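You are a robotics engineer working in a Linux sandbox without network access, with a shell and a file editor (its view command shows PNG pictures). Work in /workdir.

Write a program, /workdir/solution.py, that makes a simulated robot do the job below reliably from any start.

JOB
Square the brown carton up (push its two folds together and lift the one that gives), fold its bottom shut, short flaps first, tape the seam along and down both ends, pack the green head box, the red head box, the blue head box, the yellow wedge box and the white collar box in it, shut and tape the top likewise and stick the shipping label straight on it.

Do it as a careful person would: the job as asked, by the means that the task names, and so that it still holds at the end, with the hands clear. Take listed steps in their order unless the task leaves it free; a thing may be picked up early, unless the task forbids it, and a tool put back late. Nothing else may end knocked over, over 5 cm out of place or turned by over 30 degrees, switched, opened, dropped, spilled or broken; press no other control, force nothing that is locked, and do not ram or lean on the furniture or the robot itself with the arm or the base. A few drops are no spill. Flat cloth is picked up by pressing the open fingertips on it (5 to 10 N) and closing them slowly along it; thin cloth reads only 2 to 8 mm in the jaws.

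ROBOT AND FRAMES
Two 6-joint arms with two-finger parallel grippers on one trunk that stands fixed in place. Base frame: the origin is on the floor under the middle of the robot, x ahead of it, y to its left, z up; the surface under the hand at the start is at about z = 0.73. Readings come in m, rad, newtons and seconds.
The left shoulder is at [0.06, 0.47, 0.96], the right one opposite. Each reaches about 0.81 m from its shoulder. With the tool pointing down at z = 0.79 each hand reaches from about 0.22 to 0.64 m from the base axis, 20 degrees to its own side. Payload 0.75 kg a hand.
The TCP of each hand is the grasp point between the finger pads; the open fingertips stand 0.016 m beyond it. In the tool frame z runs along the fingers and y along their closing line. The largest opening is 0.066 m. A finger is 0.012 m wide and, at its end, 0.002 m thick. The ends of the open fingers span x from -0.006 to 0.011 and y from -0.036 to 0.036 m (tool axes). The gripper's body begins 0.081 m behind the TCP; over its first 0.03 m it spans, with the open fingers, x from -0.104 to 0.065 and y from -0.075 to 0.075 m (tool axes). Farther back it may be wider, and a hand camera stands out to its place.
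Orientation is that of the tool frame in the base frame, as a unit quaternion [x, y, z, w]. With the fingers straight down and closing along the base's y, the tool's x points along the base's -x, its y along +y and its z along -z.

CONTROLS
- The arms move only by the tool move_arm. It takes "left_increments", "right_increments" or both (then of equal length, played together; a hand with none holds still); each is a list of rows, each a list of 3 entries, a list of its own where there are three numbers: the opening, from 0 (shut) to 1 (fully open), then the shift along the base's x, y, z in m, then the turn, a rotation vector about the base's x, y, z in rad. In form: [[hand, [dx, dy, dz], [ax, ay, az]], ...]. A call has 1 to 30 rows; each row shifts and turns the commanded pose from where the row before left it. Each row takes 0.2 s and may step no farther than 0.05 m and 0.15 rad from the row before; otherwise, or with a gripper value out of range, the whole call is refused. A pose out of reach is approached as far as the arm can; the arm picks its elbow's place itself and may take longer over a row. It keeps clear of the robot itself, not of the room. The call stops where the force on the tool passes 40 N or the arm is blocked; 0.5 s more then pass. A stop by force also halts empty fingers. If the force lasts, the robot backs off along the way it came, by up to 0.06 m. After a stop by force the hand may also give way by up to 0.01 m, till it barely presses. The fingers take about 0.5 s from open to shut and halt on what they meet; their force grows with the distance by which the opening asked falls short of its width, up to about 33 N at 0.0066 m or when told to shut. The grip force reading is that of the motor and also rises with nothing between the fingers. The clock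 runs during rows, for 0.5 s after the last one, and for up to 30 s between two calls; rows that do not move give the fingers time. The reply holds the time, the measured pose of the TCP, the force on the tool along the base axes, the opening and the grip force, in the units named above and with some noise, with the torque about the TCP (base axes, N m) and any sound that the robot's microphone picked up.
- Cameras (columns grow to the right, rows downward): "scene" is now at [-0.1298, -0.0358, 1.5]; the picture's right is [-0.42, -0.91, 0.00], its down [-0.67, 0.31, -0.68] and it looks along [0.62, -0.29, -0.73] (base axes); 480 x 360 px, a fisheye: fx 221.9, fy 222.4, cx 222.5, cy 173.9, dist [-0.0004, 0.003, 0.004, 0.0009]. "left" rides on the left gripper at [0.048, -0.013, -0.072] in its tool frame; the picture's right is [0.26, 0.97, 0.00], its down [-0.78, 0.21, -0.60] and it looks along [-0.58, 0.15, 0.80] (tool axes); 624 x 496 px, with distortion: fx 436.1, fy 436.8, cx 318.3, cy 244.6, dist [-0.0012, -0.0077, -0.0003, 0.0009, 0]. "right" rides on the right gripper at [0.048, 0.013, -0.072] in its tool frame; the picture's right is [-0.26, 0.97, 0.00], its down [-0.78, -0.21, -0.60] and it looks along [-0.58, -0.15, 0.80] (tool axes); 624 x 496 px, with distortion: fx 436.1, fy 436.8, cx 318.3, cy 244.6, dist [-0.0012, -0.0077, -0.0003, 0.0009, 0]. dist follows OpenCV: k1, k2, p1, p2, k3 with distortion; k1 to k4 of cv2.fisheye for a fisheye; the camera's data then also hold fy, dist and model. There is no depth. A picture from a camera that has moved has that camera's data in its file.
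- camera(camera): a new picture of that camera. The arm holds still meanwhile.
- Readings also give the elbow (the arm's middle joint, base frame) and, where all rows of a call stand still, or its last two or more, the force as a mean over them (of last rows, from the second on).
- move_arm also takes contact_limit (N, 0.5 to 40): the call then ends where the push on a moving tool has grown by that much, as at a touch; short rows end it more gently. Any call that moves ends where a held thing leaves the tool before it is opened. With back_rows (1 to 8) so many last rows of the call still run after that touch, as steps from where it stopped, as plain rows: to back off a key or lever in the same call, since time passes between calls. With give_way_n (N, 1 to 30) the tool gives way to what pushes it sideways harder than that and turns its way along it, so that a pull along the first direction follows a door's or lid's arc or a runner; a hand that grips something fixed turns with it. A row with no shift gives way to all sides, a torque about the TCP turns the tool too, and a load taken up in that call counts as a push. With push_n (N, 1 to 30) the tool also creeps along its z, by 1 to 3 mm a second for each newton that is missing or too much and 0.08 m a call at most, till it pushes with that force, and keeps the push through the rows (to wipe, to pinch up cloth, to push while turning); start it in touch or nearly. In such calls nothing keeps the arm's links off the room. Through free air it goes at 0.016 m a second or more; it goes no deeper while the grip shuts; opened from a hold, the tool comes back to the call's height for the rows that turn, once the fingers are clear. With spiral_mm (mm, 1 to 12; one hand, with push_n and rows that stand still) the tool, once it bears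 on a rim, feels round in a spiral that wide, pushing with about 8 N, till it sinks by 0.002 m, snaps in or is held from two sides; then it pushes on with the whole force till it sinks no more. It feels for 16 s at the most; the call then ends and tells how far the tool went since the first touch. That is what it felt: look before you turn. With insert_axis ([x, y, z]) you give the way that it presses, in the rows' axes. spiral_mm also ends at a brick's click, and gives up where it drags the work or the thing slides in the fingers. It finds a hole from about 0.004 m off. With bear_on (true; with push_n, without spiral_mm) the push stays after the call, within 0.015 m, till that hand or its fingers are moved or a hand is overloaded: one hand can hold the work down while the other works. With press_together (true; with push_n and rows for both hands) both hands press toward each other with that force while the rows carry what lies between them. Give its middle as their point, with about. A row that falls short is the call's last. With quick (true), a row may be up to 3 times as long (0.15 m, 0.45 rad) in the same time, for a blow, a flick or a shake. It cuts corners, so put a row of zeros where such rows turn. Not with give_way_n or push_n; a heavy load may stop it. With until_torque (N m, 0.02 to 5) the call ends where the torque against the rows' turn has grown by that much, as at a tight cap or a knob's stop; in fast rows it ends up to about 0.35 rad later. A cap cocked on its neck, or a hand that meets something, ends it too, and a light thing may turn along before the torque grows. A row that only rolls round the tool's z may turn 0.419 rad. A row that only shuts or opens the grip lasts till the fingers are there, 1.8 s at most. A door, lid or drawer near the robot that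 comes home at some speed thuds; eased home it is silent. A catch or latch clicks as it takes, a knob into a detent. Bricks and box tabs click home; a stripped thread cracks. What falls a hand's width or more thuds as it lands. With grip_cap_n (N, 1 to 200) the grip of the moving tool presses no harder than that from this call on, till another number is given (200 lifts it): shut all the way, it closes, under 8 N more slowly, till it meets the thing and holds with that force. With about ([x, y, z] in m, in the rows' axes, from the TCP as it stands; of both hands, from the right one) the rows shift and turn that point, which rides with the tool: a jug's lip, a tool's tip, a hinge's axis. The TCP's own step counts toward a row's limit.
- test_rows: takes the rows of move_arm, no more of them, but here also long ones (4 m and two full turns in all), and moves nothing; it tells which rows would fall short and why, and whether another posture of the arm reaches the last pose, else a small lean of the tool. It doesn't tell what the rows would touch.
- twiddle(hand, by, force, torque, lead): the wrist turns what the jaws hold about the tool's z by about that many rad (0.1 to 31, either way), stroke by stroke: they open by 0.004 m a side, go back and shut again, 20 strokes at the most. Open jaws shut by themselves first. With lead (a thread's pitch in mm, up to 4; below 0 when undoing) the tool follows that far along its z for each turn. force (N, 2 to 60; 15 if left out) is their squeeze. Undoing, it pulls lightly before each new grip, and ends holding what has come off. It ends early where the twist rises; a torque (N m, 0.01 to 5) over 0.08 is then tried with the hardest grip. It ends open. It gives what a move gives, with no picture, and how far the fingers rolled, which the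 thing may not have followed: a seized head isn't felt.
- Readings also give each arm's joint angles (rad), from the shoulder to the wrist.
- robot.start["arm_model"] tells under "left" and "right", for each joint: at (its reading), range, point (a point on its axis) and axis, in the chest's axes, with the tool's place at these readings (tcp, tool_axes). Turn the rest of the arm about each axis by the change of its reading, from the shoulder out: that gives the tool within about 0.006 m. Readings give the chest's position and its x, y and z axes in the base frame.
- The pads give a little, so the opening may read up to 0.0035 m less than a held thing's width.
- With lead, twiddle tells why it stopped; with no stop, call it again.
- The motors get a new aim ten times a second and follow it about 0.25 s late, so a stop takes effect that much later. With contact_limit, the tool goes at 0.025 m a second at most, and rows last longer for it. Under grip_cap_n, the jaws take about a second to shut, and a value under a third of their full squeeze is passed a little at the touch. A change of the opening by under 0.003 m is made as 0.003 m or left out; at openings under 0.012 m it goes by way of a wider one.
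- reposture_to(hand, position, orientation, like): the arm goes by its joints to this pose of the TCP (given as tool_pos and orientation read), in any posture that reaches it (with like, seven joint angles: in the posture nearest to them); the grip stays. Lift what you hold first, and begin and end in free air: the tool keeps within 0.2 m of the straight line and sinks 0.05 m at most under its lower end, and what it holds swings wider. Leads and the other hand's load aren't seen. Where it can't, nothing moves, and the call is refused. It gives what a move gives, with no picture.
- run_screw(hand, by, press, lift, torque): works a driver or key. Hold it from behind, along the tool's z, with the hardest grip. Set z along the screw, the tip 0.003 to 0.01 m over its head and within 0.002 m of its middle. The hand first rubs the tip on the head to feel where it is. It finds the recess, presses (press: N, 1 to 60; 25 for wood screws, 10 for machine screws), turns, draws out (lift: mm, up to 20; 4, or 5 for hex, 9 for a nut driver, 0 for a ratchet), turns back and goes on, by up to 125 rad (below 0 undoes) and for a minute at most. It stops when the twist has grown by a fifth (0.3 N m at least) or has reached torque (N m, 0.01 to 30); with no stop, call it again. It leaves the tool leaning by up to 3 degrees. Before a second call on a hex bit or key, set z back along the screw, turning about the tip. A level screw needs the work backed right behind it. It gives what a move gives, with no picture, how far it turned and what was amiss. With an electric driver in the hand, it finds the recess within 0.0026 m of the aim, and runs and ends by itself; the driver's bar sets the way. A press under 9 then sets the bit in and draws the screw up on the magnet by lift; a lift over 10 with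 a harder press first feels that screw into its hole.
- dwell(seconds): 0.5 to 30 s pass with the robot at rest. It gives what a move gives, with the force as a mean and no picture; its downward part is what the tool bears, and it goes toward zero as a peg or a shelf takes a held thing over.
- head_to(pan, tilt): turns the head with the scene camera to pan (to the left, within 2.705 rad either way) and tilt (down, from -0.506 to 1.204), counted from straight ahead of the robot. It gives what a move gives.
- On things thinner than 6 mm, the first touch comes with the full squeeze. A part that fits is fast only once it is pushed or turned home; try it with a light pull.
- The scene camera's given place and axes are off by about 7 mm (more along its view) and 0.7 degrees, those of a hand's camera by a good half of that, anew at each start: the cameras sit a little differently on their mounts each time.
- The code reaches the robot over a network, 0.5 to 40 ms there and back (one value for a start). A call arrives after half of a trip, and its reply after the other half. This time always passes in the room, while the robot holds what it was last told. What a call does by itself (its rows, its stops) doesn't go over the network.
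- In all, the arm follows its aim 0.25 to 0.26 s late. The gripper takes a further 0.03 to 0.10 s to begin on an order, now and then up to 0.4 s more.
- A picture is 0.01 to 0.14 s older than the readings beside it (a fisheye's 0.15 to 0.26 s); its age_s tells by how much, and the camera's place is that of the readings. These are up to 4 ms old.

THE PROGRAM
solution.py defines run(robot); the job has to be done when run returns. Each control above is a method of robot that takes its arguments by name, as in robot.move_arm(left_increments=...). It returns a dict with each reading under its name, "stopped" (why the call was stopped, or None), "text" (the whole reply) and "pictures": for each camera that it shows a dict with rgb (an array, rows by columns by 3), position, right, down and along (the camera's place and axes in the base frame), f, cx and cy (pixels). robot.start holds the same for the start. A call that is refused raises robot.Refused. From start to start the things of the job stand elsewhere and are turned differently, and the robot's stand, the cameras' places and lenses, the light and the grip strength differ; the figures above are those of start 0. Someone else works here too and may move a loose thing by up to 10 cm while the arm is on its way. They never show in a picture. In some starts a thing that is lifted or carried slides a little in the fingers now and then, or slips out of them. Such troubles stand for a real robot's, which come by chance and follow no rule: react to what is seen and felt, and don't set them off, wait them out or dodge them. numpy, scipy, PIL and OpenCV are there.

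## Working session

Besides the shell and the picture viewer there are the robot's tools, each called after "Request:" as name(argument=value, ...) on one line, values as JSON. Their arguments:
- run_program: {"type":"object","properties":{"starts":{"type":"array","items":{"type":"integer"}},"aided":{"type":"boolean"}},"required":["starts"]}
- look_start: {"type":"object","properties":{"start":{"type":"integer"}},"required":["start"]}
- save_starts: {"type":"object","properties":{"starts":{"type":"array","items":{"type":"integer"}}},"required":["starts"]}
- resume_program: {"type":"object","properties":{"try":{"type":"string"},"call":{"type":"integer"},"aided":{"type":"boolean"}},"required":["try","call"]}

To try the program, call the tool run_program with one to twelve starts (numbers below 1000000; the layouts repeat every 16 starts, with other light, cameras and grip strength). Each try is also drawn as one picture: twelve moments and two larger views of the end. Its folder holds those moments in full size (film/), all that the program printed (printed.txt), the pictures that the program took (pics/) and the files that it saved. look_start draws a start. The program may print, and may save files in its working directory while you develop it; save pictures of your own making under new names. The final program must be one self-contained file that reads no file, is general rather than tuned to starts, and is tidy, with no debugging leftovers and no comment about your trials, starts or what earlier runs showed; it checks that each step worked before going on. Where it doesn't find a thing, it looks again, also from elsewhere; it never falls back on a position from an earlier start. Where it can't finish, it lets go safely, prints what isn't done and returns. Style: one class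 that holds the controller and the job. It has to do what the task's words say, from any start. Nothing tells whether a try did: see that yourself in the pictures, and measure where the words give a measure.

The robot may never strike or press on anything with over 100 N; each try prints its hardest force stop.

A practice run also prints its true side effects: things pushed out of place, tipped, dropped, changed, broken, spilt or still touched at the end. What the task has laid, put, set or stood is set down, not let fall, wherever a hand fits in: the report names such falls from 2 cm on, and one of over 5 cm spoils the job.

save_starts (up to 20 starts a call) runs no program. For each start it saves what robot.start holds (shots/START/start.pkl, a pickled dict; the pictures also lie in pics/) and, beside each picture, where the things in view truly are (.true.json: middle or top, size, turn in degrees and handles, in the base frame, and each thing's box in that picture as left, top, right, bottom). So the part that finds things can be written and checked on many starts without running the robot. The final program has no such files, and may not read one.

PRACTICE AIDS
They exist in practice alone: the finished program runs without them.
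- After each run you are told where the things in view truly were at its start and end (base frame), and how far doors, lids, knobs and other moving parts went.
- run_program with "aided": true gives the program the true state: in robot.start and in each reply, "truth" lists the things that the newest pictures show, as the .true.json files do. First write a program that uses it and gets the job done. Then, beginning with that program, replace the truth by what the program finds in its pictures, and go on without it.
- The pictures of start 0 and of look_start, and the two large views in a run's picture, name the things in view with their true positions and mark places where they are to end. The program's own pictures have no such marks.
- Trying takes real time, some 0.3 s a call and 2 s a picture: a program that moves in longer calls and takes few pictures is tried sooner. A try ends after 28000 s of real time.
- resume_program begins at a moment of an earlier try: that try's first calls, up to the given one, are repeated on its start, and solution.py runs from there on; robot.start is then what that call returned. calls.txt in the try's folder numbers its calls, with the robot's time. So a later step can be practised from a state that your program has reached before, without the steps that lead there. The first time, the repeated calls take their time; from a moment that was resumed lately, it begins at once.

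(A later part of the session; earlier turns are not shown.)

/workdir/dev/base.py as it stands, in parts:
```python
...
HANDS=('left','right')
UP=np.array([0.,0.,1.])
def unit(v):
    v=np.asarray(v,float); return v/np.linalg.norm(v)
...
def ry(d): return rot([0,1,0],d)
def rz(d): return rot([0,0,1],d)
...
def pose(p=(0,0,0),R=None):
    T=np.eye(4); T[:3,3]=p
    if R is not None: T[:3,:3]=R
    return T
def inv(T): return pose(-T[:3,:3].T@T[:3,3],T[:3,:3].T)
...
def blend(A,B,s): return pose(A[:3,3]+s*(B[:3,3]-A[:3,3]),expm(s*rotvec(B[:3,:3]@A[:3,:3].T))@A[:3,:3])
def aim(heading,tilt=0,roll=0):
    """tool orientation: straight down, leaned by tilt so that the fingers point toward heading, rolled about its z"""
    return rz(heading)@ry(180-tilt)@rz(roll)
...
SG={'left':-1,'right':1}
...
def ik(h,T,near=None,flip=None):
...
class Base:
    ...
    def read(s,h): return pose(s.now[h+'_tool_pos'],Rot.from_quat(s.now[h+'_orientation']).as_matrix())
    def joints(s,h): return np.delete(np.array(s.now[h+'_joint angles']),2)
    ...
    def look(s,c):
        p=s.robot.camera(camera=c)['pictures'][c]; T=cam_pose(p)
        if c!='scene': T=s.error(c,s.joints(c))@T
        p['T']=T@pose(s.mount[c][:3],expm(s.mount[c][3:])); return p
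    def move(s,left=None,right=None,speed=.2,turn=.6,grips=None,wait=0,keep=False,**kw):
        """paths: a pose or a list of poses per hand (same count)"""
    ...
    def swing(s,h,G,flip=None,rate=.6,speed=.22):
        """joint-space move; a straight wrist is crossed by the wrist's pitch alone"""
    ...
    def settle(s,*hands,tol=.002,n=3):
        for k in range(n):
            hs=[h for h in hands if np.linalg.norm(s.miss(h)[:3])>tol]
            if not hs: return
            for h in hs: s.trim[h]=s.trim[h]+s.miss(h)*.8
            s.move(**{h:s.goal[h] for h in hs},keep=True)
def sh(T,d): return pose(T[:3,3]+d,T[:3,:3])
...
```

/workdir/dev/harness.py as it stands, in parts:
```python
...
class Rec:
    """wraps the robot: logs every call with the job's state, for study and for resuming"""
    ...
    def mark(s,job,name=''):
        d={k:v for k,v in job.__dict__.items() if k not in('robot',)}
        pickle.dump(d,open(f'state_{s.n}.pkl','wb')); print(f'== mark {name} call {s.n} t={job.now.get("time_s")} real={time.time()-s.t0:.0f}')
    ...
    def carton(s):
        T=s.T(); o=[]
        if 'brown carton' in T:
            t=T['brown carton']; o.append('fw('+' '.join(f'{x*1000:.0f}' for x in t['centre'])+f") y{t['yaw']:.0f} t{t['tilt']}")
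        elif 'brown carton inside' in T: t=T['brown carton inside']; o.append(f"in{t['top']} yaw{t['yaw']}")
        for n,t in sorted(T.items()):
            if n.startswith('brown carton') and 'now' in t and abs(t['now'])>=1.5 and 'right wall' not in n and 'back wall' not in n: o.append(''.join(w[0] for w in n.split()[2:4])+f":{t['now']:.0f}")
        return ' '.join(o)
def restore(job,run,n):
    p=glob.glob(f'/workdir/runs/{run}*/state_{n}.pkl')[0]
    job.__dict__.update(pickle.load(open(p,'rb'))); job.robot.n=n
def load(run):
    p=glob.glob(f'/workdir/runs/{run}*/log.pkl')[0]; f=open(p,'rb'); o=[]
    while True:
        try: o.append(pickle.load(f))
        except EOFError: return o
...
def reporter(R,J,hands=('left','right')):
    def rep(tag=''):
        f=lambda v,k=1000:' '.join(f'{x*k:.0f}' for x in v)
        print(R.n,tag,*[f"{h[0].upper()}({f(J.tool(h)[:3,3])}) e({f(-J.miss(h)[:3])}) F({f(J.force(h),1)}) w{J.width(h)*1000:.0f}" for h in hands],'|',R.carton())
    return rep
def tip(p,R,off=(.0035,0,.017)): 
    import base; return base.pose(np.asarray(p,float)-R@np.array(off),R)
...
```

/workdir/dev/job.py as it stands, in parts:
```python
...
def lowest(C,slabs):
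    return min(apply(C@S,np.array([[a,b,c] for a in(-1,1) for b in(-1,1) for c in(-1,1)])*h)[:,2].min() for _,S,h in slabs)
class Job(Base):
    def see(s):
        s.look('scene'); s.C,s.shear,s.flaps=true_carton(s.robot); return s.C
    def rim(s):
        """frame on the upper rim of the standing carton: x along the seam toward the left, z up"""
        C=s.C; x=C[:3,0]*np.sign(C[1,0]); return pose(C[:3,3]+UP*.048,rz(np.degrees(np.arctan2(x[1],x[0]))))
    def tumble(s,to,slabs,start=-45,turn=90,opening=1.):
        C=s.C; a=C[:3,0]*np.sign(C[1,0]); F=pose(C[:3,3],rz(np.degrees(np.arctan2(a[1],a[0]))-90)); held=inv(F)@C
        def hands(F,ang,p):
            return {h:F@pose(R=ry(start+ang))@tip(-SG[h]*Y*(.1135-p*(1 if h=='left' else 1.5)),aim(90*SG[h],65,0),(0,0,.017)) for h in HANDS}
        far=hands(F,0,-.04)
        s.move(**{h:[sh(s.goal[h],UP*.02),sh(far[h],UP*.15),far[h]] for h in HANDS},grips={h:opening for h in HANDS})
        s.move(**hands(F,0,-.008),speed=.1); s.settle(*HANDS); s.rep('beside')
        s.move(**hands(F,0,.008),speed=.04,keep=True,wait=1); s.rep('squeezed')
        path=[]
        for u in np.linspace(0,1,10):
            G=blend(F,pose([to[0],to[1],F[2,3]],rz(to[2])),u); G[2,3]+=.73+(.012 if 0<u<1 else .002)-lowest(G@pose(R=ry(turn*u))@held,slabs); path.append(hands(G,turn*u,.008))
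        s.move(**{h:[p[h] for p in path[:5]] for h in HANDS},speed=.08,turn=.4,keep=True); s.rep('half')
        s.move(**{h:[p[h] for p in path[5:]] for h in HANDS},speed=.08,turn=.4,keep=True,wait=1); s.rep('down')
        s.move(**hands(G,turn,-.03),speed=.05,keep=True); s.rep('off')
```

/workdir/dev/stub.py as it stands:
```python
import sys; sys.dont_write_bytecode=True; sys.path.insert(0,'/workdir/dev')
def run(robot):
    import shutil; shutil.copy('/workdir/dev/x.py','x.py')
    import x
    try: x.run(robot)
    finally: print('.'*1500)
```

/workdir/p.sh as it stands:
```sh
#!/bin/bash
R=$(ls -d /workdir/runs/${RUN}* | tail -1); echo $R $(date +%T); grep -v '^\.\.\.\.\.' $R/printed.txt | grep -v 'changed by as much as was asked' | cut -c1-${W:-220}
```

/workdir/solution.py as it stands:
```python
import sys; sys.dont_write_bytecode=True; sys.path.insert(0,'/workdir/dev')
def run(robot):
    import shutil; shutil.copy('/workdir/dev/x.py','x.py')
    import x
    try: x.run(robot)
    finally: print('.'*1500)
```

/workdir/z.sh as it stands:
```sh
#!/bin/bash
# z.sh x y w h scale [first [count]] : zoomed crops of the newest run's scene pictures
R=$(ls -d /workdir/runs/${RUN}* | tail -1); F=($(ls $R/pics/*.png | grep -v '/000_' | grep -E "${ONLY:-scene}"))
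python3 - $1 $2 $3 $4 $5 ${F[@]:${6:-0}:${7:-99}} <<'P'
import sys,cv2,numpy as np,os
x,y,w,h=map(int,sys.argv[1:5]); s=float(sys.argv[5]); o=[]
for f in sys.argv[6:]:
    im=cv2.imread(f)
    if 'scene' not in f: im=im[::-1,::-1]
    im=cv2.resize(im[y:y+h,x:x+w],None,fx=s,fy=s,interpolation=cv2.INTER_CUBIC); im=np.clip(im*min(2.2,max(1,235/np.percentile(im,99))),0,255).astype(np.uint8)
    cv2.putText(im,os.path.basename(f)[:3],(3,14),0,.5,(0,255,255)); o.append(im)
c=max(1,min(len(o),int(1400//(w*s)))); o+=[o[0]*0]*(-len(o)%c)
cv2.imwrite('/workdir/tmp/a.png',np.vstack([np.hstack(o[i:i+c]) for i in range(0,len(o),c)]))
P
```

```bash
cd /workdir; cat dev/vis.py; cat runs/017_start0/x.py; echo ------; cat runs/020_start0/x.py; echo -----; cat runs/012_start0/x.py; echo; echo -----; cat runs/016_start0/x.py
```

```text
from base import *
from scipy.ndimage import map_coordinates
LEN,WID,HGT,FLAP,THK=.22,.15,.096,.076,.0035
FLAPS=[w+e for e in 'bt' for w in 'frbl']
def carton(shear=90.,flaps=None):
    """slabs (name, pose, half sizes) in the carton's frame: x toward the left wall, y toward the back wall, z toward the top; origin in the middle"""
    a=np.radians(shear); d=np.array([-np.cos(a),np.sin(a),0])*WID; x=np.array([LEN,0,0])
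    fr=-(x+d)/2; ring=[fr+x,fr,fr+d,fr+d+x]
    out=[]
    for k,w in enumerate('frbl'):
        A,B=ring[k],ring[(k+1)%4]; t=unit(B-A); n=np.cross(UP,t); L=np.linalg.norm(B-A)
        Tw=pose((A+B)/2+n*THK/2,np.column_stack([t,n,UP])); h=HGT/2-(.004 if k%2 else 0)
        out.append((w,Tw,np.array([L/2,THK/2,h])))
        for e,s in (('b',-1),('t',1)):
            ang=(flaps or {}).get(w+e,0.)
            out.append((w+e,Tw@pose([0,0,s*h],rx(s*ang))@pose([0,0,s*FLAP/2]),np.array([L/2-.003,THK/2,FLAP/2])))
    return out
def lying(x,y,yaw,shear,table=.73):
    """pose of a carton lying on its front wall, whose middle is at x, y; yaw is the heading of its top"""
    R=rz(yaw)@np.array([[0,0,1],[1,0,0],[0,1,0.]]); a=np.radians(shear)
    return pose(np.array([x,y,table+THK+.0003])+R@[-np.cos(a)*WID/2,np.sin(a)*WID/2,0],R)
def placed(T,slabs): return [(n,T@S,h) for n,S,h in slabs]
def cast(o,v,slabs):
    """first hit of rays: distance, slab, face normal"""
    best=np.full(len(v),np.inf); idx=np.full(len(v),-1); nrm=np.zeros((len(v),3))
    for k,(_,T,h) in enumerate(slabs):
        R=T[:3,:3]; p=(o-T[:3,3])@R; d=v@R; d=np.where(np.abs(d)<1e-9,1e-9,d)
        a=(-h*np.sign(d)-p)/d; b=(h*np.sign(d)-p)/d; t=a.max(1); m=(t<=b.min(1))&(t>0)&(t<best)
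        ax=a.argmax(1)[m]; best[m]=t[m]; idx[m]=k; nrm[m]=-R.T[ax]*np.sign(d[m,ax])[:,None]
    return best,idx,nrm
def edge_samples(slabs,step):
    K,P,D=[],[],[]
    for k,(_,T,h) in enumerate(slabs):
        for ax in range(3):
            n=int(2*h[ax]/step)
            if n<1: continue
            for s1 in (-1,1):
                for s2 in (-1,1):
                    p=np.zeros((n,3)); p[:,ax]=((np.arange(n)+.5)/n*2-1)*h[ax]; p[:,(ax+1)%3]=s1*h[(ax+1)%3]; p[:,(ax+2)%3]=s2*h[(ax+2)%3]
                    K+= [k]*n; P.append(p); D.append(np.tile(np.eye(3)[ax],(n,1)))
    return np.array(K),np.vstack(P),np.vstack(D)
def world(slabs,K,P):
    T=np.array([s[1] for s in slabs])[K]; return np.einsum('nij,nj->ni',T[:,:3,:3],P)+T[:,:3,3]
def draw(pic,slabs,T=None,scale=1,im=None,col=(0,255,0)):
    T=cam_pose(pic) if T is None else T
    if im is None:
        im=pic['rgb'][:,:,::-1]; im=cv2.resize(np.clip(im*min(2.2,max(1,235/np.percentile(im,99))),0,255).astype(np.uint8),None,fx=scale,fy=scale,interpolation=cv2.INTER_CUBIC)
    K,P,D=edge_samples(slabs,.003); W=world(slabs,K,P); v=W-T[:3,3]; r=np.linalg.norm(v,axis=1)
    ok=(cast(T[:3,3],v/r[:,None],slabs)[0]>r-.001)&(v@T[:3,2]>.01)
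    for u in (project(pic,W[ok],T)+.5)*scale-.5:
        if 0<=u[0]<im.shape[1]-1 and 0<=u[1]<im.shape[0]-1: im[int(round(u[1])),int(round(u[0]))]=col
    return im
def chroma(pic):
    f=cv2.GaussianBlur(pic['rgb'].astype(np.float32),(0,0),.7)+6
    return np.log(f[...,0]/f[...,2]),np.log(f[...,1]/np.sqrt(f[...,0]*f[...,2])),f.sum(2)/3-6
def outline(pic,T,slabs,step,blind=None):
    """samples on the silhouette: slab, local point, pixel, outward normal"""
    K,P,D=edge_samples(slabs,step); W=world(slabs,K,P); o=T[:3,3]
    u=project(pic,W,T); t=project(pic,world(slabs,K,P+D*.001),T)-u; n=t[:,::-1]*[1,-1]/(np.linalg.norm(t,axis=1)[:,None]+1e-9)
    H,Wd=pic['rgb'].shape[:2]
    m=(u[:,0]>3)&(u[:,0]<Wd-4)&(u[:,1]>3)&(u[:,1]<H-4)&((W-o)@T[:3,2]>.02)
    K,P,u,n=K[m],P[m],u[m],n[m]
    if not len(K): return K,P,u,n
    hit=[cast(o,rays(pic,u+n*s,T),slabs)[1]>=0 for s in (.3,-.3,3,-3)]
    m=(hit[0]!=hit[1])&(hit[2]==hit[0])&(hit[3]==hit[1]); n=np.where(hit[0][:,None],-n,n)
    return K[m],P[m],u[m],n[m]
def seek(prob,blind,u,n,R):
    s=np.arange(-R-3,R+3.01,.5); X=u[:,None]+n[:,None]*s[None,:,None]
    pr=map_coordinates(prob,[X[...,1],X[...,0]],order=1,mode='nearest'); b=map_coordinates(blind,[X[...,1],X[...,0]],order=0,cval=1,mode='constant')>0
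    c=np.cumsum(np.pad(pr,((0,0),(1,0))),1); cb=np.cumsum(np.pad(b,((0,0),(1,0))),1); w=6
    i=np.arange(w,len(s)-w)
    g=((c[:,i]-c[:,i-w])-(c[:,i+w+1]-c[:,i+1]))/w; g[cb[:,i+w+1]-cb[:,i-w]>0]=0
    j=(g*(1-.3*np.abs(s[i])/R)).argmax(1); r=np.arange(len(u)); ok=g[r,j]>.45
    k=i[j]; hi,lo=pr[r,k-w],pr[r,k+w]
    off=s[k-w]-.25+((c[r,k+w+1]-c[r,k-w])-lo*(2*w+1))/np.maximum(hi-lo,.2)*.5
    return off,ok
def nudge(T,x): return T@pose(x[:3],expm(x[3:6]))
def fit(views,model,x0,sigma,radii=(40,25,14,8,5,3),step=.006):
    """views: (pic, prob, blind); model(x) -> camera poses, slabs"""
    x=np.array(x0,float); sigma=np.asarray(sigma,float)
    for R in radii:
        Ts,S=model(x); obs=[]
        for (pic,prob,blind),T in zip(views,Ts):
            K,P,u,n=outline(pic,T,S,step); off,ok=seek(prob,blind,u,n,R)
            obs.append((K[ok],P[ok],(u+n*off[:,None])[ok],n[ok]))
        def res(x):
            Ts,S=model(x)
            return np.concatenate([((project(v[0],world(S,K,P),T)-u)*n).sum(1) for v,T,(K,P,u,n) in zip(views,Ts,obs)])
        for it in range(3):
            r=res(x); Jm=np.column_stack([(res(x+np.eye(len(x))[i]*sigma[i]*1e-3)-r)/1e-3 for i in range(len(x))])
            c=max(R/3,1.); w=1/(1+(r/c)**2)**2/(c*2)**2
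            A=Jm.T@(Jm*w[:,None])+np.eye(len(x)); x=x-sigma*np.linalg.solve(A,Jm.T@(w*r)+(x-x0)/sigma)
    r=res(x); return x,r,np.linalg.inv(A)*np.outer(sigma,sigma)
from base import *
from harness import *
def run(robot):
    R=Rec(robot); J=Base(R); cal0(J); rep=reporter(R,J)
    def wall(): return R.T()['brown carton left wall']
    fl=np.array([.355,-.03,.73]); fr=np.array([.355,-.40,.73]); u=np.array([0,1.,0])
    RL=lambda t:aim(-90,t,-90); RR=aim(90,25,90)
    J.move(left=[tip([.355,.06,.9],aim(-90,10,-45)),tip(fl+u*.012+UP*.03,RL(25))],right=[tip([.355,-.44,.88],aim(45,10,45)),tip(fr-u*.012+UP*.03,RR)],grips={'left':0,'right':0})
    J.move(left=tip(fl+u*.012+UP*.012,RL(25)),right=tip(fr-u*.012+UP*.012,RR),speed=.1); J.settle('left','right',n=2)
    z={}
    for h in HANDS:
        J.move(**{h:sh(J.goal[h],-UP*.03)},speed=.02,contact_limit=4,keep=True); z[h]=apply(J.tool(h),[.0035,0,.017])[2]
    print(z,np.degrees(J.joints('left')),np.degrees(J.joints('right'))); fl[2]=z['left']-.002; fr[2]=z['right']+.003
    J.move(left=tip(fl+u*.005,RL(25)),right=tip(fr-u*.005,RR),speed=.03); J.settle('right',n=2,tol=.001); J.look('scene'); R.mark(J)
    X=np.array([1.,0,0]); L=lambda f,t=25:tip(fl+f/24*(-u*.018-X*.014),RL(t))
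    arc=lambda a:.15*np.array([0,np.cos(np.radians(2))-np.cos(np.radians(a)),np.sin(np.radians(a))-np.sin(np.radians(2))])
    Q=lambda f,a:tip(fr+f/24*(u*.037-X*.012)+arc(a)-UP*.00008*a,RR)
    J.move(left=L(24),right=Q(24,2),speed=.03,keep=True); rep(wall()['now'])
    for f,a in ((24,5),(24,9),(22,14),(19,22),(15,32),(12,45)):
        J.move(left=L(f),right=Q(f,a),speed=.03,keep=True); rep(a)
    R.mark(J)
    J.move(left=L(10,48),right=Q(10,47),speed=.05,turn=.3,keep=True); rep()
    for a in (60,75,90,100):
        J.move(left=L(7,48),right=[Q(7,a-7),Q(7,a)] if 0 else Q(7,a),speed=.05,keep=True); rep(a)
    J.look('scene'); R.mark(J)
    J.move(right=sh(J.goal['right'],-u*.08),speed=.04); rep('free'); R.dwell(seconds=5); rep(); R.dwell(seconds=20); rep(); J.look('scene'); R.mark(J)
------
from base import *
from harness import *
def run(robot):
    R=Rec(robot); J=Base(R); restore(J,'017',27); rep=reporter(R,J); Y=np.array([0,1.,0])
    L0=J.tool('left')
    J.move(left=sh(L0,Y*.005),right=sh(J.goal['right'],-Y*.06),speed=.06); J.look('scene'); rep('free')
    C,s0,_=true_carton(R); x=C[0,3]; yf=C[1,3]+np.cos(np.radians(s0))*.075
    d=lambda a:np.array([0,-np.cos(np.radians(a)),np.sin(np.radians(a))])
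    A=np.array([x,yf+.11,.7335]); B=A-Y*.22
    Q=lambda a,p,dz,t=18:tip(B+d(a)*.15+UP*(.0035+dz)+Y*(.066+p),aim(90,t,90),(.0035,.033,.017))
    print(apply(Q(s0,0,0),[0,-.033,.017]),apply(Q(s0,0,0),[0,.033,.017]))
    J.move(right=[sh(J.goal['right'],UP*.03),Q(s0,-.02,.05),Q(s0,-.015,.006)],grips={'right':1}); J.settle('right'); rep('ready'); R.mark(J)
    J.move(left=sh(L0,-Y*.004-UP*.002),right=Q(s0,.012,.006),speed=.05,keep=True); rep()
    for a in (55,70,85,95):
        J.move(right=Q(a,.012,.003),speed=.05,keep=True); rep(a)
    J.move(right=Q(95,.006,-.004),speed=.03,keep=True); rep('pin')
    J.move(left=[sh(L0,Y*.05+UP*.01),sh(L0,Y*.2+UP*.15)]); rep('left gone'); J.look('scene'); R.mark(J)
    J.move(right=Q(100,.004,-.004,3),speed=.05,turn=.3,keep=True); rep()
    for top in (125,140,155):
        J.move(right=[Q(a,.002,-.004,3) for a in range(105,top+1,5)] if top==125 else [Q(a,0,-.004,3) for a in range(int(s1)+2,top+1,2)],speed=.05,keep=True); J.look('scene'); rep(top); R.mark(J)
        J.move(right=[Q(a,0,-.002,3) for a in range(top,95,-5)]+[Q(95,0,.03,3)],speed=.05,keep=True); J.look('scene'); rep('free'); R.mark(J)
        C,s1,_=true_carton(R); B=np.array([C[0,3],C[1,3]+np.cos(np.radians(s1))*.075-.11,.7335])
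        if s1<85: break
        J.move(right=[Q(s1,0,.02,3),Q(s1,0,-.004,3)],speed=.05,keep=True)
-----
from base import *
from harness import *
def run(robot):
    R=Rec(robot); J=Base(R); cal0(J); rep=reporter(R,J,('right',))
    def tq(): print('    tq',J.now['right_torque'],'q',np.degrees(J.joints('right')).round(0),'grip',J.now['right_grip_force'])
    G=pose([.32,-.584,.759],rz(10)); g=apply(G,[.045,0,0])
    J.move(right=[pose([.36,-.4,.98],aim(-60)),pose([.36,-.55,.92],aim(-120)),pose(g+UP*.08,aim(-170))],left=[blend(J.goal['left'],eye('left',[.36,-.25,.8],.33,aim(-70,35)),s) for s in (.3,.6,1)],grips={'right':.7}); J.settle('right')
    J.move(right=pose(g-UP*.006,aim(-170)),speed=.08,keep=True); J.settle('right',n=2); rep('at handle'); J.look('right')
    J.now=R.dwell(seconds=.6); rep('empty'); tq()
    J.move(grips={'right':0},wait=4,keep=True); rep('shut'); tq(); R.mark(J)
    J.move(right=sh(J.goal['right'],UP*.06),speed=.08,wait=3); rep('lifted'); tq(); J.look('scene'); others(R)
    J.move(right=sh(J.goal['right'],UP*.14),speed=.12); 
    qa=ik('right',J.goal['right'],J.joints('right')); T=pose([.38,-.30,1.0],aim(30,90,0)); qb=ik('right',T,flip=-1); print(np.degrees(qa),np.degrees(qb))
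    J.move(right=joint_path('right',qa,qb),wait=3,turn=.5); rep('hang'); tq(); J.look('scene'); J.look('left'); others(R); R.mark(J)

-----
from base import *
from harness import *
def run(robot):
    R=Rec(robot); J=Base(R); restore(J,'015',15); rep=reporter(R,J,('right',))
    def tq(): print('    tq',J.now['right_torque'],gunpose(R,J),[t['name'] for t in R.truth if 'tape' in t['name'] and 'gun' not in t['name']])
    TG=pose([0,0,-.004],ry(-7))@pose([-.045,0,0],np.diag([1,-1,-1.]))
    ROL=np.array([.231,-.0326,0])
    def gun(p,head,phi): # roller at p, travel toward head, surface below at gun angle phi
        t=rz(head)[:,0]; n=-UP; f=np.radians(phi)
        u=n*np.cos(f)+t*np.sin(f); v=n*np.sin(f)-t*np.cos(f); Rg=np.column_stack([u,v,np.cross(u,v)])
        return pose(np.asarray(p)-Rg@ROL,Rg)@inv(TG)
    P=np.array([.41,-.31,.742+.012]); t=rz(120)[:,0]
    J.move(right=gun(P+UP*.02,120,0),left=eye('left',P+t*.03,.3,aim(-130,35)),speed=.1,keep=True); J.settle('right'); rep('near'); tq()
    J.move(right=gun(P-UP*.012,120,0),speed=.02,keep=True,wait=3); rep('touch'); tq(); J.look('left')
    J.move(right=gun(P-UP*.012+t*.05,120,0),speed=.03,keep=True); rep('drag'); tq(); J.look('left'); J.look('scene')
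    P=P+t*.05
    for phi in (20,35,45):
        J.move(right=[gun(P-UP*.012,120,f) for f in (phi-10,phi-5,phi)],turn=.3,keep=True); rep(phi); tq()
    J.look('left')
    J.move(right=[gun(P-UP*.012,120,f) for f in range(40,-21,-5)],turn=.3,keep=True); rep('back'); tq()
    J.move(right=gun(P-UP*.012+t*.05,120,-20),speed=.03,keep=True); rep('drag'); tq(); J.look('left'); J.look('scene')
    R.mark(J)
```

View /workdir/start0/pics/000_scene.png

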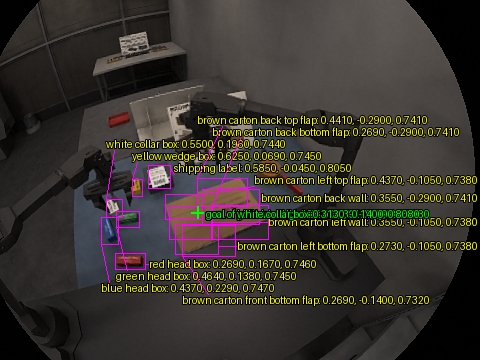

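```bash
cd /workdir; cat > tmp/k.py <<'E'
import sys; sys.path.insert(0,'dev')
from job import *
st=pickle.load(open('runs/021_start0/state_46.pkl','rb'))
for h in HANDS: print(h,np.degrees(np.delete(st['now'][h+'_joint angles'],2)).round())
F=pose([.35,-.05,.84])
for flip in (1,-1):
  for h in HANDS:
    q=None
    for ang in range(-180,181,45):
        T=F@pose(R=ry(ang))@tip(-SG[h]*Y*.1135,aim(90*SG[h],90-25*np.cos(np.radians(ang)),0),(0,0,.017))
        q=ik(h,T,q,flip); print(flip,h,ang,np.degrees(q).round())
E
python3 tmp/k.py
```

```text
left [ 25.  13. 123.  72.  45. -28.]
right [ 38.   9. 103.   4.  68.  40.]
1 left -180 [ 36.  30. 118. 108.  50.  33.]
1 left -135 [ 31.  41. 109.  99.  70.  77.]
1 left -90 [ 33.  46. 117. 122.  81. 105.]
1 left -45 [ 39.  35. 127. 138.  64. 146.]
1 left 0 [ 36.  30. 118. 108.  50. 213.]
1 left 45 [ 31.  41. 109.  99.  70. 257.]
1 left 90 [ 33.  46. 117. 122.  81. 285.]
1 left 135 [ 39.  35. 127. 138.  64. 326.]
1 left 180 [ 36.  30. 118. 108.  50. 393.]
1 right -180 [ 21.  26. 129.  98.  59.  27.]
1 right -135 [ 17.  38. 119.  88.  77.  71.]
1 right -90 [ 17.  44. 126. 107.  87. 100.]
1 right -45 [ 22.  32. 138. 123.  72. 142.]
1 right 0 [ 21.  26. 129.  98.  59. 207.]
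1 right 45 [ 17.  38. 119.  88.  77. 251.]
1 right 90 [ 17.  44. 126. 107.  87. 280.]
1 right 135 [ 22.  32. 138. 123.  72. 322.]
1 right 180 [ 21.  26. 129.  98.  59. 387.]
-1 left -180 [  36.   30.  118.  -72.  -50. -147.]
-1 left -135 [  31.   41.  109.  -81.  -70. -103.]
-1 left -90 [ 33.  46. 117. -58. -81. -75.]
-1 left -45 [ 39.  35. 127. -42. -64. -34.]
-1 left 0 [ 36.  30. 118. -72. -50.  33.]
-1 left 45 [ 31.  41. 109. -81. -70.  77.]
-1 left 90 [ 33.  46. 117. -58. -81. 105.]
-1 left 135 [ 39.  35. 127. -42. -64. 146.]
-1 left 180 [ 36.  30. 118. -72. -50. 213.]
-1 right -180 [  21.   26.  129.  -82.  -59. -153.]
-1 right -135 [  17.   38.  119.  -92.  -77. -109.]
-1 right -90 [ 17.  44. 126. -73. -87. -80.]
-1 right -45 [ 22.  32. 138. -57. -72. -38.]
-1 right 0 [ 21.  26. 129. -82. -59.  27.]
-1 right 45 [ 17.  38. 119. -92. -77.  71.]
-1 right 90 [ 17.  44. 126. -73. -87. 100.]
-1 right 135 [ 22.  32. 138. -57. -72. 142.]
-1 right 180 [ 21.  26. 129. -82. -59. 207.]
```

```bash
cd /workdir; python3 - <<'E'
s=open('dev/job.py').read()
i=s.index('    def tumble')
s=s[:i]+'''    def ok(s,why):
        assert not why,why
    def tumble(s,to,slabs,start=0,turn=90,opening=1.,up=0):
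        C=s.C; a=C[:3,0]*np.sign(C[1,0]); F=pose(C[:3,3]+UP*up,rz(np.degrees(np.arctan2(a[1],a[0]))-90)); held=inv(F)@C
        def hands(F,ang,p):
            return {h:F@pose(R=ry(start+ang))@tip(-SG[h]*Y*(.1135-p*(1 if h=='left' else 1.5)),aim(90*SG[h],90-25*np.cos(np.radians(start+ang)),0),(0,0,.017)) for h in HANDS}
        far=hands(F,0,-.04)
        s.ok(s.move(**{h:sh(s.goal[h],UP*.03+Y*SG[h]*-.1) for h in HANDS},grips={h:opening for h in HANDS}))
        for h in HANDS: s.ok(s.swing(h,sh(far[h],UP*.1+Y*SG[h]*-.02),1))
        s.ok(s.move(**far))
        s.ok(s.move(**hands(F,0,-.008),speed=.1)); s.settle(*HANDS); s.rep('beside')
        s.ok(s.move(**hands(F,0,.008),speed=.04,keep=True,wait=1)); s.look('scene'); s.rep('squeezed')
        path=[]
        for u in np.linspace(0,1,10):
            G=blend(F,pose([to[0],to[1],F[2,3]],rz(to[2])),u); G[2,3]+=.73+(.012 if 0<u<1 else .002)-lowest(G@pose(R=ry(turn*u))@held,slabs); path.append(hands(G,turn*u,.008))
        s.ok(s.move(**{h:[p[h] for p in path[:5]] for h in HANDS},speed=.08,turn=.4,keep=True)); s.look('scene'); s.rep('half')
        s.ok(s.move(**{h:[p[h] for p in path[5:]] for h in HANDS},speed=.08,turn=.4,keep=True,wait=1)); s.look('scene'); s.rep('down')
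        s.ok(s.move(**hands(G,turn,-.03),speed=.05,keep=True)); s.rep('off')
'''
open('dev/job.py','w').write(s)
E
cat > dev/x.py <<'E'
from job import *
def run(robot):
    R=Rec(robot); J=Job(R); restore(J,'021',46); rep=Job.rep=staticmethod(reporter(R,J)); J.see()
    J.tumble((.34,-.04,0),vis.carton()); J.see(); rep(); R.mark(J); print([np.degrees(J.joints(h)).round() for h in HANDS])
E
```

```text
(no output)
```

Request:
resume_program(try="runs/021_start0", call=46, aided=true)

```text
start 0: the program ran to its end; ended at 102 s after 16 calls; force stops 0; side effects: none; picture: runs/022_start0/film.png
truly, at the start (base frame, m): brown carton middle [0.355, -0.14, 0.732], turned -90.0 degrees; green head box middle [0.464, 0.138, 0.745], turned -101.0 degrees; brown carton inside top [0.313, -0.14, 0.808], turned -90.0 degrees; red head box middle [0.269, 0.167, 0.746], turned -108.0 degrees; blue head box middle [0.437, 0.229, 0.747], turned -171.0 degrees; yellow wedge box middle [0.625, 0.069, 0.745], turned 177.0 degrees; white collar box middle [0.55, 0.196, 0.744], turned 10.0 degrees; shipping label middle [0.585, -0.045, 0.805], turned -90.0 degrees; brown carton left wall middle [0.355, -0.105, 0.738], turned to 2.0 degrees (shut 90.0, open 0.0); brown carton left bottom flap middle [0.273, -0.105, 0.738], turned to 0.0 degrees (shut 90.0, open 0.0); brown carton front bottom flap middle [0.269, -0.14, 0.732], turned to 0.0 degrees (shut 90.0, open 0.0); brown carton left top flap middle [0.437, -0.105, 0.738], turned to 0.0 degrees (shut 90.0, open 0.0); brown carton back bottom flap middle [0.269, -0.29, 0.741], turned to 0.0 degrees (shut 90.0, open 0.0); brown carton back wall middle [0.355, -0.29, 0.741], turned to 178.0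 degrees (shut 90.0, open 0.0); brown carton front top flap middle [0.441, -0.14, 0.732], turned to 0.0 degrees (shut 90.0, open 0.0); brown carton back top flap middle [0.441, -0.29, 0.741], turned to 0.0 degrees (shut 90.0, open 0.0)
truly, at the end (base frame, m): brown carton middle [0.329, -0.019, 0.732], turned -90.0 degrees; green head box middle [0.464, 0.138, 0.745], turned -101.0 degrees; red head box middle [0.269, 0.167, 0.746], turned -108.0 degrees; blue head box middle [0.437, 0.229, 0.747], turned -171.0 degrees; yellow wedge box middle [0.625, 0.069, 0.745], turned 177.0 degrees; white collar box middle [0.55, 0.196, 0.744], turned 10.0 degrees; shipping label middle [0.585, -0.045, 0.805], turned -90.0 degrees; brown carton left wall middle [0.329, 0.075, 0.807], turned to 76.1 degrees (shut 90.0, open 0.0); brown carton right wall middle [0.33, -0.149, 0.806], turned to 76.1 degrees (shut 90.0, open 0.0); brown carton left top flap middle [0.412, 0.075, 0.807], turned to 0.4 degrees (shut 90.0, open 0.0); brown carton right top flap middle [0.412, -0.149, 0.806], turned to 0.0 degrees (shut 90.0, open 0.0); brown carton left bottom flap middle [0.247, 0.075, 0.807], turned to 0.0 degrees (shut 90.0, open 0.0); brown carton right bottom flap middle [0.247, -0.149, 0.806], turned to -0.0 degrees (shut 90.0, open 0.0); brown carton back wall middle [0.33, -0.055, 0.881], turned to 103.9 degrees (shut 90.0, open 0.0); brown carton back top flap middle [0.416, -0.055, 0.881], turned to 0.0 degrees (shut 90.0, open 0.0); brown carton back bottom flap middle [0.243, -0.055, 0.881], turned to 0.0 degrees (shut 90.0, open 0.0)
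truly, parts that move: brown carton left wall turns from 90 (shut) to 0 (open) degrees: 2 at the start, 2 to 135.1 on the way, 76.1 at the end; brown carton left bottom flap turns from 90 (shut) to 0 (open) degrees: 0 at the start, 0 to 0 on the way, 0 at the end; brown carton front bottom flap turns from 90 (shut) to 0 (open) degrees: 0 at the start, 0 to 0.8 on the way, 0.8 at the end; brown carton left top flap turns from 90 (shut) to 0 (open) degrees: 0 at the start, 0 to 0.4 on the way, 0.4 at the end; brown carton back bottom flap turns from 90 (shut) to 0 (open) degrees: 0 at the start, 0 to 0 on the way, 0 at the end; brown carton back wall turns from 90 (shut) to 0 (open) degrees: 178 at the start, 45 to 178 on the way, 103.9 at the end; brown carton front top flap turns from 90 (shut) to 0 (open) degrees: 0 at the start, 0 to 0.1 on the way, 0.1 at the end; brown carton back top flap turns from 90 (shut) to 0 (open) degrees: 0 at the start, 0 to 0 on the way, 0 at the end
54 beside L(356 -15 815) e(2 0 -0) F(2 -2 -0) w66 R(355 -293 815) e(1 -1 -0) F(2 0 0) w66 | C(354 -152 808) x(-0 100 -0) z(100 0 0) sh83.5 
56 squeezed L(356 -26 813) e(2 5 -2) F(-2 4 2) w66 R(354 -272 814) e(-0 -3 -1) F(1 -2 0) w66 | C(353 -153 825) x(-0 98 -17) z(100 0 -0) sh62.7 
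58 half L(349 19 875) e(-2 -1 -12) F(4 -3 -4) w66 R(349 -223 883) e(-3 -3 -3) F(-3 -2 1) w66 | C(331 -93 842) x(15 94 -32) z(99 -15 -0) sh61.8 
60 down L(350 87 865) e(10 4 9) F(1 6 4) w65 R(350 -168 857) e(10 -10 1) F(1 -9 2) w66 | C(339 -41 837) x(-4 96 -27) z(100 4 -0) sh75.2 
61 off L(337 117 854) e(-3 -4 -2) F(2 -1 -3) w66 R(339 -212 853) e(-1 3 -4) F(2 1 -2) w66 | C(329 -37 806) x(-0 100 0) z(100 0 -0) sh76.1 
62  L(337 117 854) e(-3 -4 -2) F(2 -1 -3) w66 R(339 -212 853) e(-1 3 -4) F(2 1 -2) w66 | C(329 -37 806) x(-0 100 0) z(100 0 -0) sh76.1 
== mark  call 62 t=102.4 real=41
[array([ 30.,  41., 125., 121.,  84., -78.]), array([ 11.,  40., 131., 103.,  88., -77.])]
............................................................................................................................................................................................................................................................................................................................................................................................................................................................................................................................................................................................................................................................................................................................................................................................................................................................................................................................................................................................................................................................................................................................................................................................................................................................................................................................................................................................................................................................................................................................................................
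```

```bash
cd /workdir; ./p.sh; ./z.sh 100 110 220 170 1.5 1
```

```text
/workdir/runs/022_start0 10:32:06
54 beside L(356 -15 815) e(2 0 -0) F(2 -2 -0) w66 R(355 -293 815) e(1 -1 -0) F(2 0 0) w66 | C(354 -152 808) x(-0 100 -0) z(100 0 0) sh83.5 
56 squeezed L(356 -26 813) e(2 5 -2) F(-2 4 2) w66 R(354 -272 814) e(-0 -3 -1) F(1 -2 0) w66 | C(353 -153 825) x(-0 98 -17) z(100 0 -0) sh62.7 
58 half L(349 19 875) e(-2 -1 -12) F(4 -3 -4) w66 R(349 -223 883) e(-3 -3 -3) F(-3 -2 1) w66 | C(331 -93 842) x(15 94 -32) z(99 -15 -0) sh61.8 
60 down L(350 87 865) e(10 4 9) F(1 6 4) w65 R(350 -168 857) e(10 -10 1) F(1 -9 2) w66 | C(339 -41 837) x(-4 96 -27) z(100 4 -0) sh75.2 
61 off L(337 117 854) e(-3 -4 -2) F(2 -1 -3) w66 R(339 -212 853) e(-1 3 -4) F(2 1 -2) w66 | C(329 -37 806) x(-0 100 0) z(100 0 -0) sh76.1 
62  L(337 117 854) e(-3 -4 -2) F(2 -1 -3) w66 R(339 -212 853) e(-1 3 -4) F(2 1 -2) w66 | C(329 -37 806) x(-0 100 0) z(100 0 -0) sh76.1 
== mark  call 62 t=102.4 real=41
[array([ 30.,  41., 125., 121.,  84., -78.]), array([ 11.,  40., 131., 103.,  88., -77.])]
```

View /workdir/tmp/a.png

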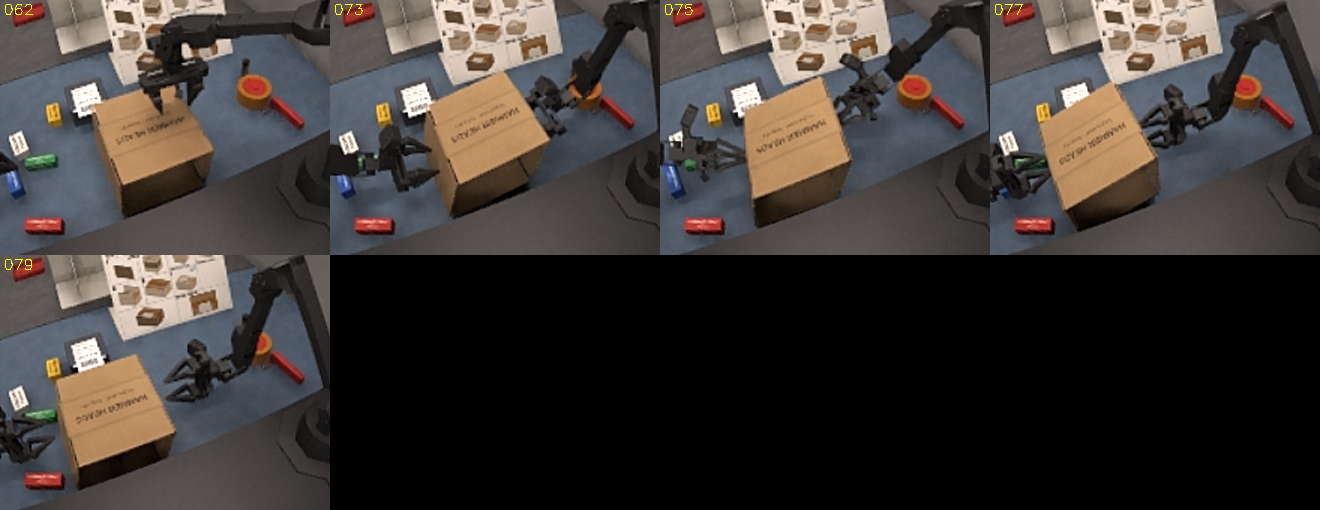

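```bash
cd /workdir; cat >> dev/job.py <<'E'
    def stand(s,to):
        C=s.C; slabs=vis.carton(s.shear); S=C@dict((n,T) for n,T,_ in slabs)['rb']; t=S[:3,0]*np.sign(S[2,0]); ax=C[:3,2]
        z=unit(ax-t); x=unit(-ax-t); G=pose(S[:3,3]-ax*(.038-.014)+t*.02,np.column_stack([x,np.cross(z,x),z]))
        s.ok(s.move(right=sh(s.goal['right'],UP*.05),grips={'right':.7}))
        s.ok(s.swing('right',sh(G,-z*.06+UP*.06),1)); s.ok(s.move(right=sh(G,-z*.05))); s.settle('right')
        s.ok(s.move(right=G,speed=.08,keep=True)); s.rep('at flap')
        s.ok(s.move(grips={'right':0},wait=4,keep=True)); s.look('scene'); s.rep('shut')
        F=pose(C[:3,3],rz(np.degrees(np.arctan2(ax[1],ax[0])))); held=inv(F)@C; hand=inv(F)@G; path=[]
        for u in np.linspace(0,1,13)[1:]:
            P=blend(F,pose([to[0],to[1],F[2,3]],rz(to[2])),u)@pose(R=ry(90*u)); P[2,3]+=.73+(.008 if u<1 else .002)-lowest(P@held,slabs); path.append(P@hand)
        for k in (0,4,8):
            s.ok(s.move(right=path[k:k+4],speed=.1,turn=.4,keep=True,wait=k//8)); s.look('scene'); s.rep(k)
        s.ok(s.move(grips={'right':.5},wait=3,keep=True)); s.ok(s.move(right=sh(path[-1],-path[-1][:3,2]*.06),keep=True))
E
cat > dev/x.py <<'E'
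from job import *
def run(robot):
    R=Rec(robot); J=Job(R); restore(J,'021',46); rep=Job.rep=staticmethod(reporter(R,J,('right',))); J.see()
    J.stand((.33,-.04,0)); J.see(); rep(); R.mark(J); print([np.degrees(J.joints(h)).round() for h in HANDS])
E
sed -i "s/'\.'\*1500/'.'*1500/" dev/stub.py; cat solution.py | tail -1
```

```text
    finally: print('.'*1500)
```

Request:
resume_program(try="runs/021_start0", call=46, aided=true)

```text
start 0: the program ran to its end; ended at 98 s after 17 calls; force stops 0; side effects: none; picture: runs/023_start0/film.png
truly, at the start (base frame, m): brown carton middle [0.355, -0.14, 0.732], turned -90.0 degrees; green head box middle [0.464, 0.138, 0.745], turned -101.0 degrees; brown carton inside top [0.313, -0.14, 0.808], turned -90.0 degrees; red head box middle [0.269, 0.167, 0.746], turned -108.0 degrees; blue head box middle [0.437, 0.229, 0.747], turned -171.0 degrees; yellow wedge box middle [0.625, 0.069, 0.745], turned 177.0 degrees; white collar box middle [0.55, 0.196, 0.744], turned 10.0 degrees; shipping label middle [0.585, -0.045, 0.805], turned -90.0 degrees; brown carton left wall middle [0.355, -0.105, 0.738], turned to 2.0 degrees (shut 90.0, open 0.0); brown carton left bottom flap middle [0.273, -0.105, 0.738], turned to 0.0 degrees (shut 90.0, open 0.0); brown carton front bottom flap middle [0.269, -0.14, 0.732], turned to 0.0 degrees (shut 90.0, open 0.0); brown carton left top flap middle [0.437, -0.105, 0.738], turned to 0.0 degrees (shut 90.0, open 0.0); brown carton back bottom flap middle [0.269, -0.29, 0.741], turned to 0.0 degrees (shut 90.0, open 0.0); brown carton back wall middle [0.355, -0.29, 0.741], turned to 178.0 degrees (shut 90.0, open 0.0); brown carton front top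 flap middle [0.441, -0.14, 0.732], turned to 0.0 degrees (shut 90.0, open 0.0); brown carton back top flap middle [0.441, -0.29, 0.741], turned to 0.0 degrees (shut 90.0, open 0.0)
truly, at the end (base frame, m): brown carton middle [0.278, -0.036, 0.854], turned -98.0 degrees; green head box middle [0.464, 0.138, 0.745], turned -101.0 degrees; brown carton inside top [0.354, -0.047, 0.896], turned -98.0 degrees; red head box middle [0.269, 0.167, 0.746], turned -108.0 degrees; blue head box middle [0.437, 0.229, 0.747], turned -171.0 degrees; yellow wedge box middle [0.625, 0.069, 0.745], turned 177.0 degrees; white collar box middle [0.55, 0.196, 0.744], turned 10.0 degrees; shipping label middle [0.585, -0.045, 0.805], turned -90.0 degrees; brown carton right bottom flap middle [0.339, -0.156, 0.936], turned to 0.2 degrees (shut 90.0, open 0.0); brown carton left wall middle [0.37, 0.066, 0.854], turned to 91.2 degrees (shut 90.0, open 0.0); brown carton left bottom flap middle [0.37, 0.066, 0.936], turned to 0.0 degrees (shut 90.0, open 0.0); brown carton back bottom flap middle [0.431, -0.054, 0.94], turned to 0.0 degrees (shut 90.0, open 0.0); brown carton right wall middle [0.339, -0.156, 0.854], turned to 91.2 degrees (shut 90.0, open 0.0); brown carton left top flap middle [0.37, 0.066, 0.772], turned to 0.0 degrees (shut 90.0, open 0.0); brown carton front bottom flap middle [0.279, -0.036, 0.94], turned to 0.8 degrees (shut 90.0, open 0.0); brown carton back wall middle [0.431, -0.054, 0.854], turned to 88.8 degrees (shut 90.0, open 0.0)
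truly, parts that move: brown carton left wall turns from 90 (shut) to 0 (open) degrees: 2 at the start, 2 to 135.1 on the way, 91.2 at the end; brown carton left bottom flap turns from 90 (shut) to 0 (open) degrees: 0 at the start, 0 to 0 on the way, 0 at the end; brown carton front bottom flap turns from 90 (shut) to 0 (open) degrees: 0 at the start, 0 to 0.8 on the way, 0.8 at the end; brown carton left top flap turns from 90 (shut) to 0 (open) degrees: 0 at the start, 0 to 0 on the way, 0 at the end; brown carton back bottom flap turns from 90 (shut) to 0 (open) degrees: 0 at the start, 0 to 0 on the way, 0 at the end; brown carton back wall turns from 90 (shut) to 0 (open) degrees: 178 at the start, 45 to 178 on the way, 88.8 at the end; brown carton front top flap turns from 90 (shut) to 0 (open) degrees: 0 at the start, 0 to 0.1 on the way, 0.1 at the end; brown carton back top flap turns from 90 (shut) to 0 (open) degrees: 0 at the start, 0 to 0 on the way, 0 at the end
52 at flap R(247 -271 825) e(-1 -5 -3) F(-1 -2 2) w46 | C(354 -152 808) x(-1 100 -0) z(100 1 -0) sh83.3 
54 shut R(248 -269 825) e(-0 -3 -3) F(-1 -0 0) w2 | C(354 -154 808) x(-1 100 0) z(100 1 0) sh84.6 
56 0 R(262 -232 930) e(-2 -4 -8) F(-3 -4 -1) w2 | C(349 -119 861) x(2 100 -2) z(87 -2 -50) sh84.8 
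58 4 R(301 -194 977) e(-1 -2 -9) F(-3 -2 -1) w2 | C(349 -81 876) x(7 100 -0) z(50 -3 -86) sh87.8 
60 8 R(354 -159 961) e(4 -5 -1) F(-4 -5 6) w2 | C(353 -46 854) x(14 99 -0) z(0 -0 -100) sh92.0 
63  R(391 -161 993) e(-1 -2 -11) F(-7 -5 -1) w34 | C(355 -45 854) x(14 99 0) z(-0 0 -100) sh91.2 
== mark  call 63 t=97.5 real=39
[array([ 25.,  13., 123.,  72.,  45., -28.]), array([ 32.,  46.,  42.,  34., 126.,  53.])]
............................................................................................................................................................................................................................................................................................................................................................................................................................................................................................................................................................................................................................................................................................................................................................................................................................................................................................................................................................................................................................................................................................................................................................................................................................................................................................................................................................................................................................................................................................................................................................
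```

```bash
cd /workdir; ./z.sh 100 80 220 200 1.5 1
```

```text
(no output)
```

View /workdir/tmp/a.png

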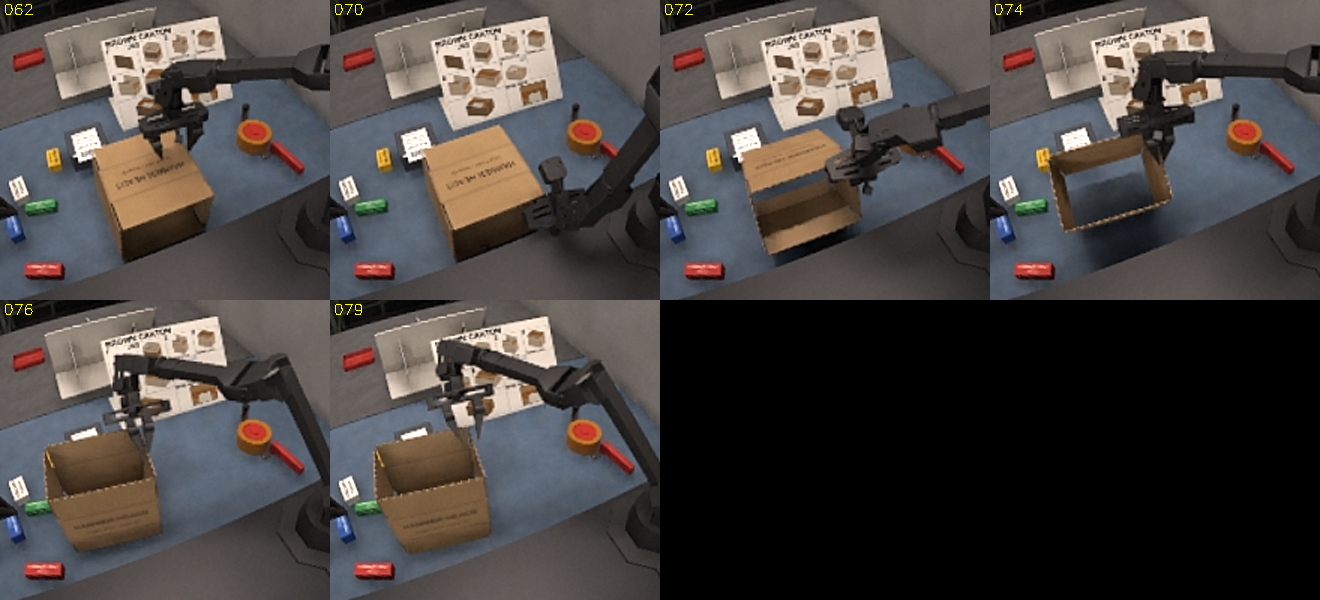

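```bash
cd /workdir; cat > dev/x.py <<'E'
from job import *
def run(robot):
    R=Rec(robot); J=Job(R); restore(J,'023',63); rep=Job.rep=staticmethod(reporter(R,J)); J.see()
    W=J.rim()
    def at(h,a,r,tilt):
        g=-SG[h]; f=np.radians(a); p=np.array([g*(.11-r*np.sin(f)+.003*np.cos(f)),0,-.004+r*np.cos(f)+.003*np.sin(f)])
        return W@tip(p,aim(180 if g>0 else 0,tilt,-90 if g>0 else 90))
    J.ok(J.move(right=sh(J.goal['right'],UP*.05),left=sh(J.goal['left'],UP*.12),grips={h:0 for h in HANDS}))
    for h in HANDS: J.ok(J.swing(h,sh(at(h,0,.05,35),W[:3,0]*.04*-SG[h]+UP*.07),1))
    J.ok(J.move(**{h:sh(at(h,0,.05,35),W[:3,0]*.03*-SG[h]) for h in HANDS})); J.settle(*HANDS); rep(); print([np.degrees(J.joints(h)).round() for h in HANDS]); R.mark(J)
    for top in (60,90,120):
        J.ok(J.move(**{h:[at(h,a,.045,max(5,35-a*.3)) for a in range(0 if top==60 else top-70,top+1,10)] for h in HANDS},speed=.06,keep=True,wait=1)); J.look('scene'); rep(top)
        J.ok(J.move(**{h:[at(h,a,.045,max(5,35-a*.3)) for a in range(top,top-71,-10)] for h in HANDS},speed=.08,keep=True,wait=2)); J.look('scene'); rep('free'); R.mark(J)
E
```

```text
(no output)
```

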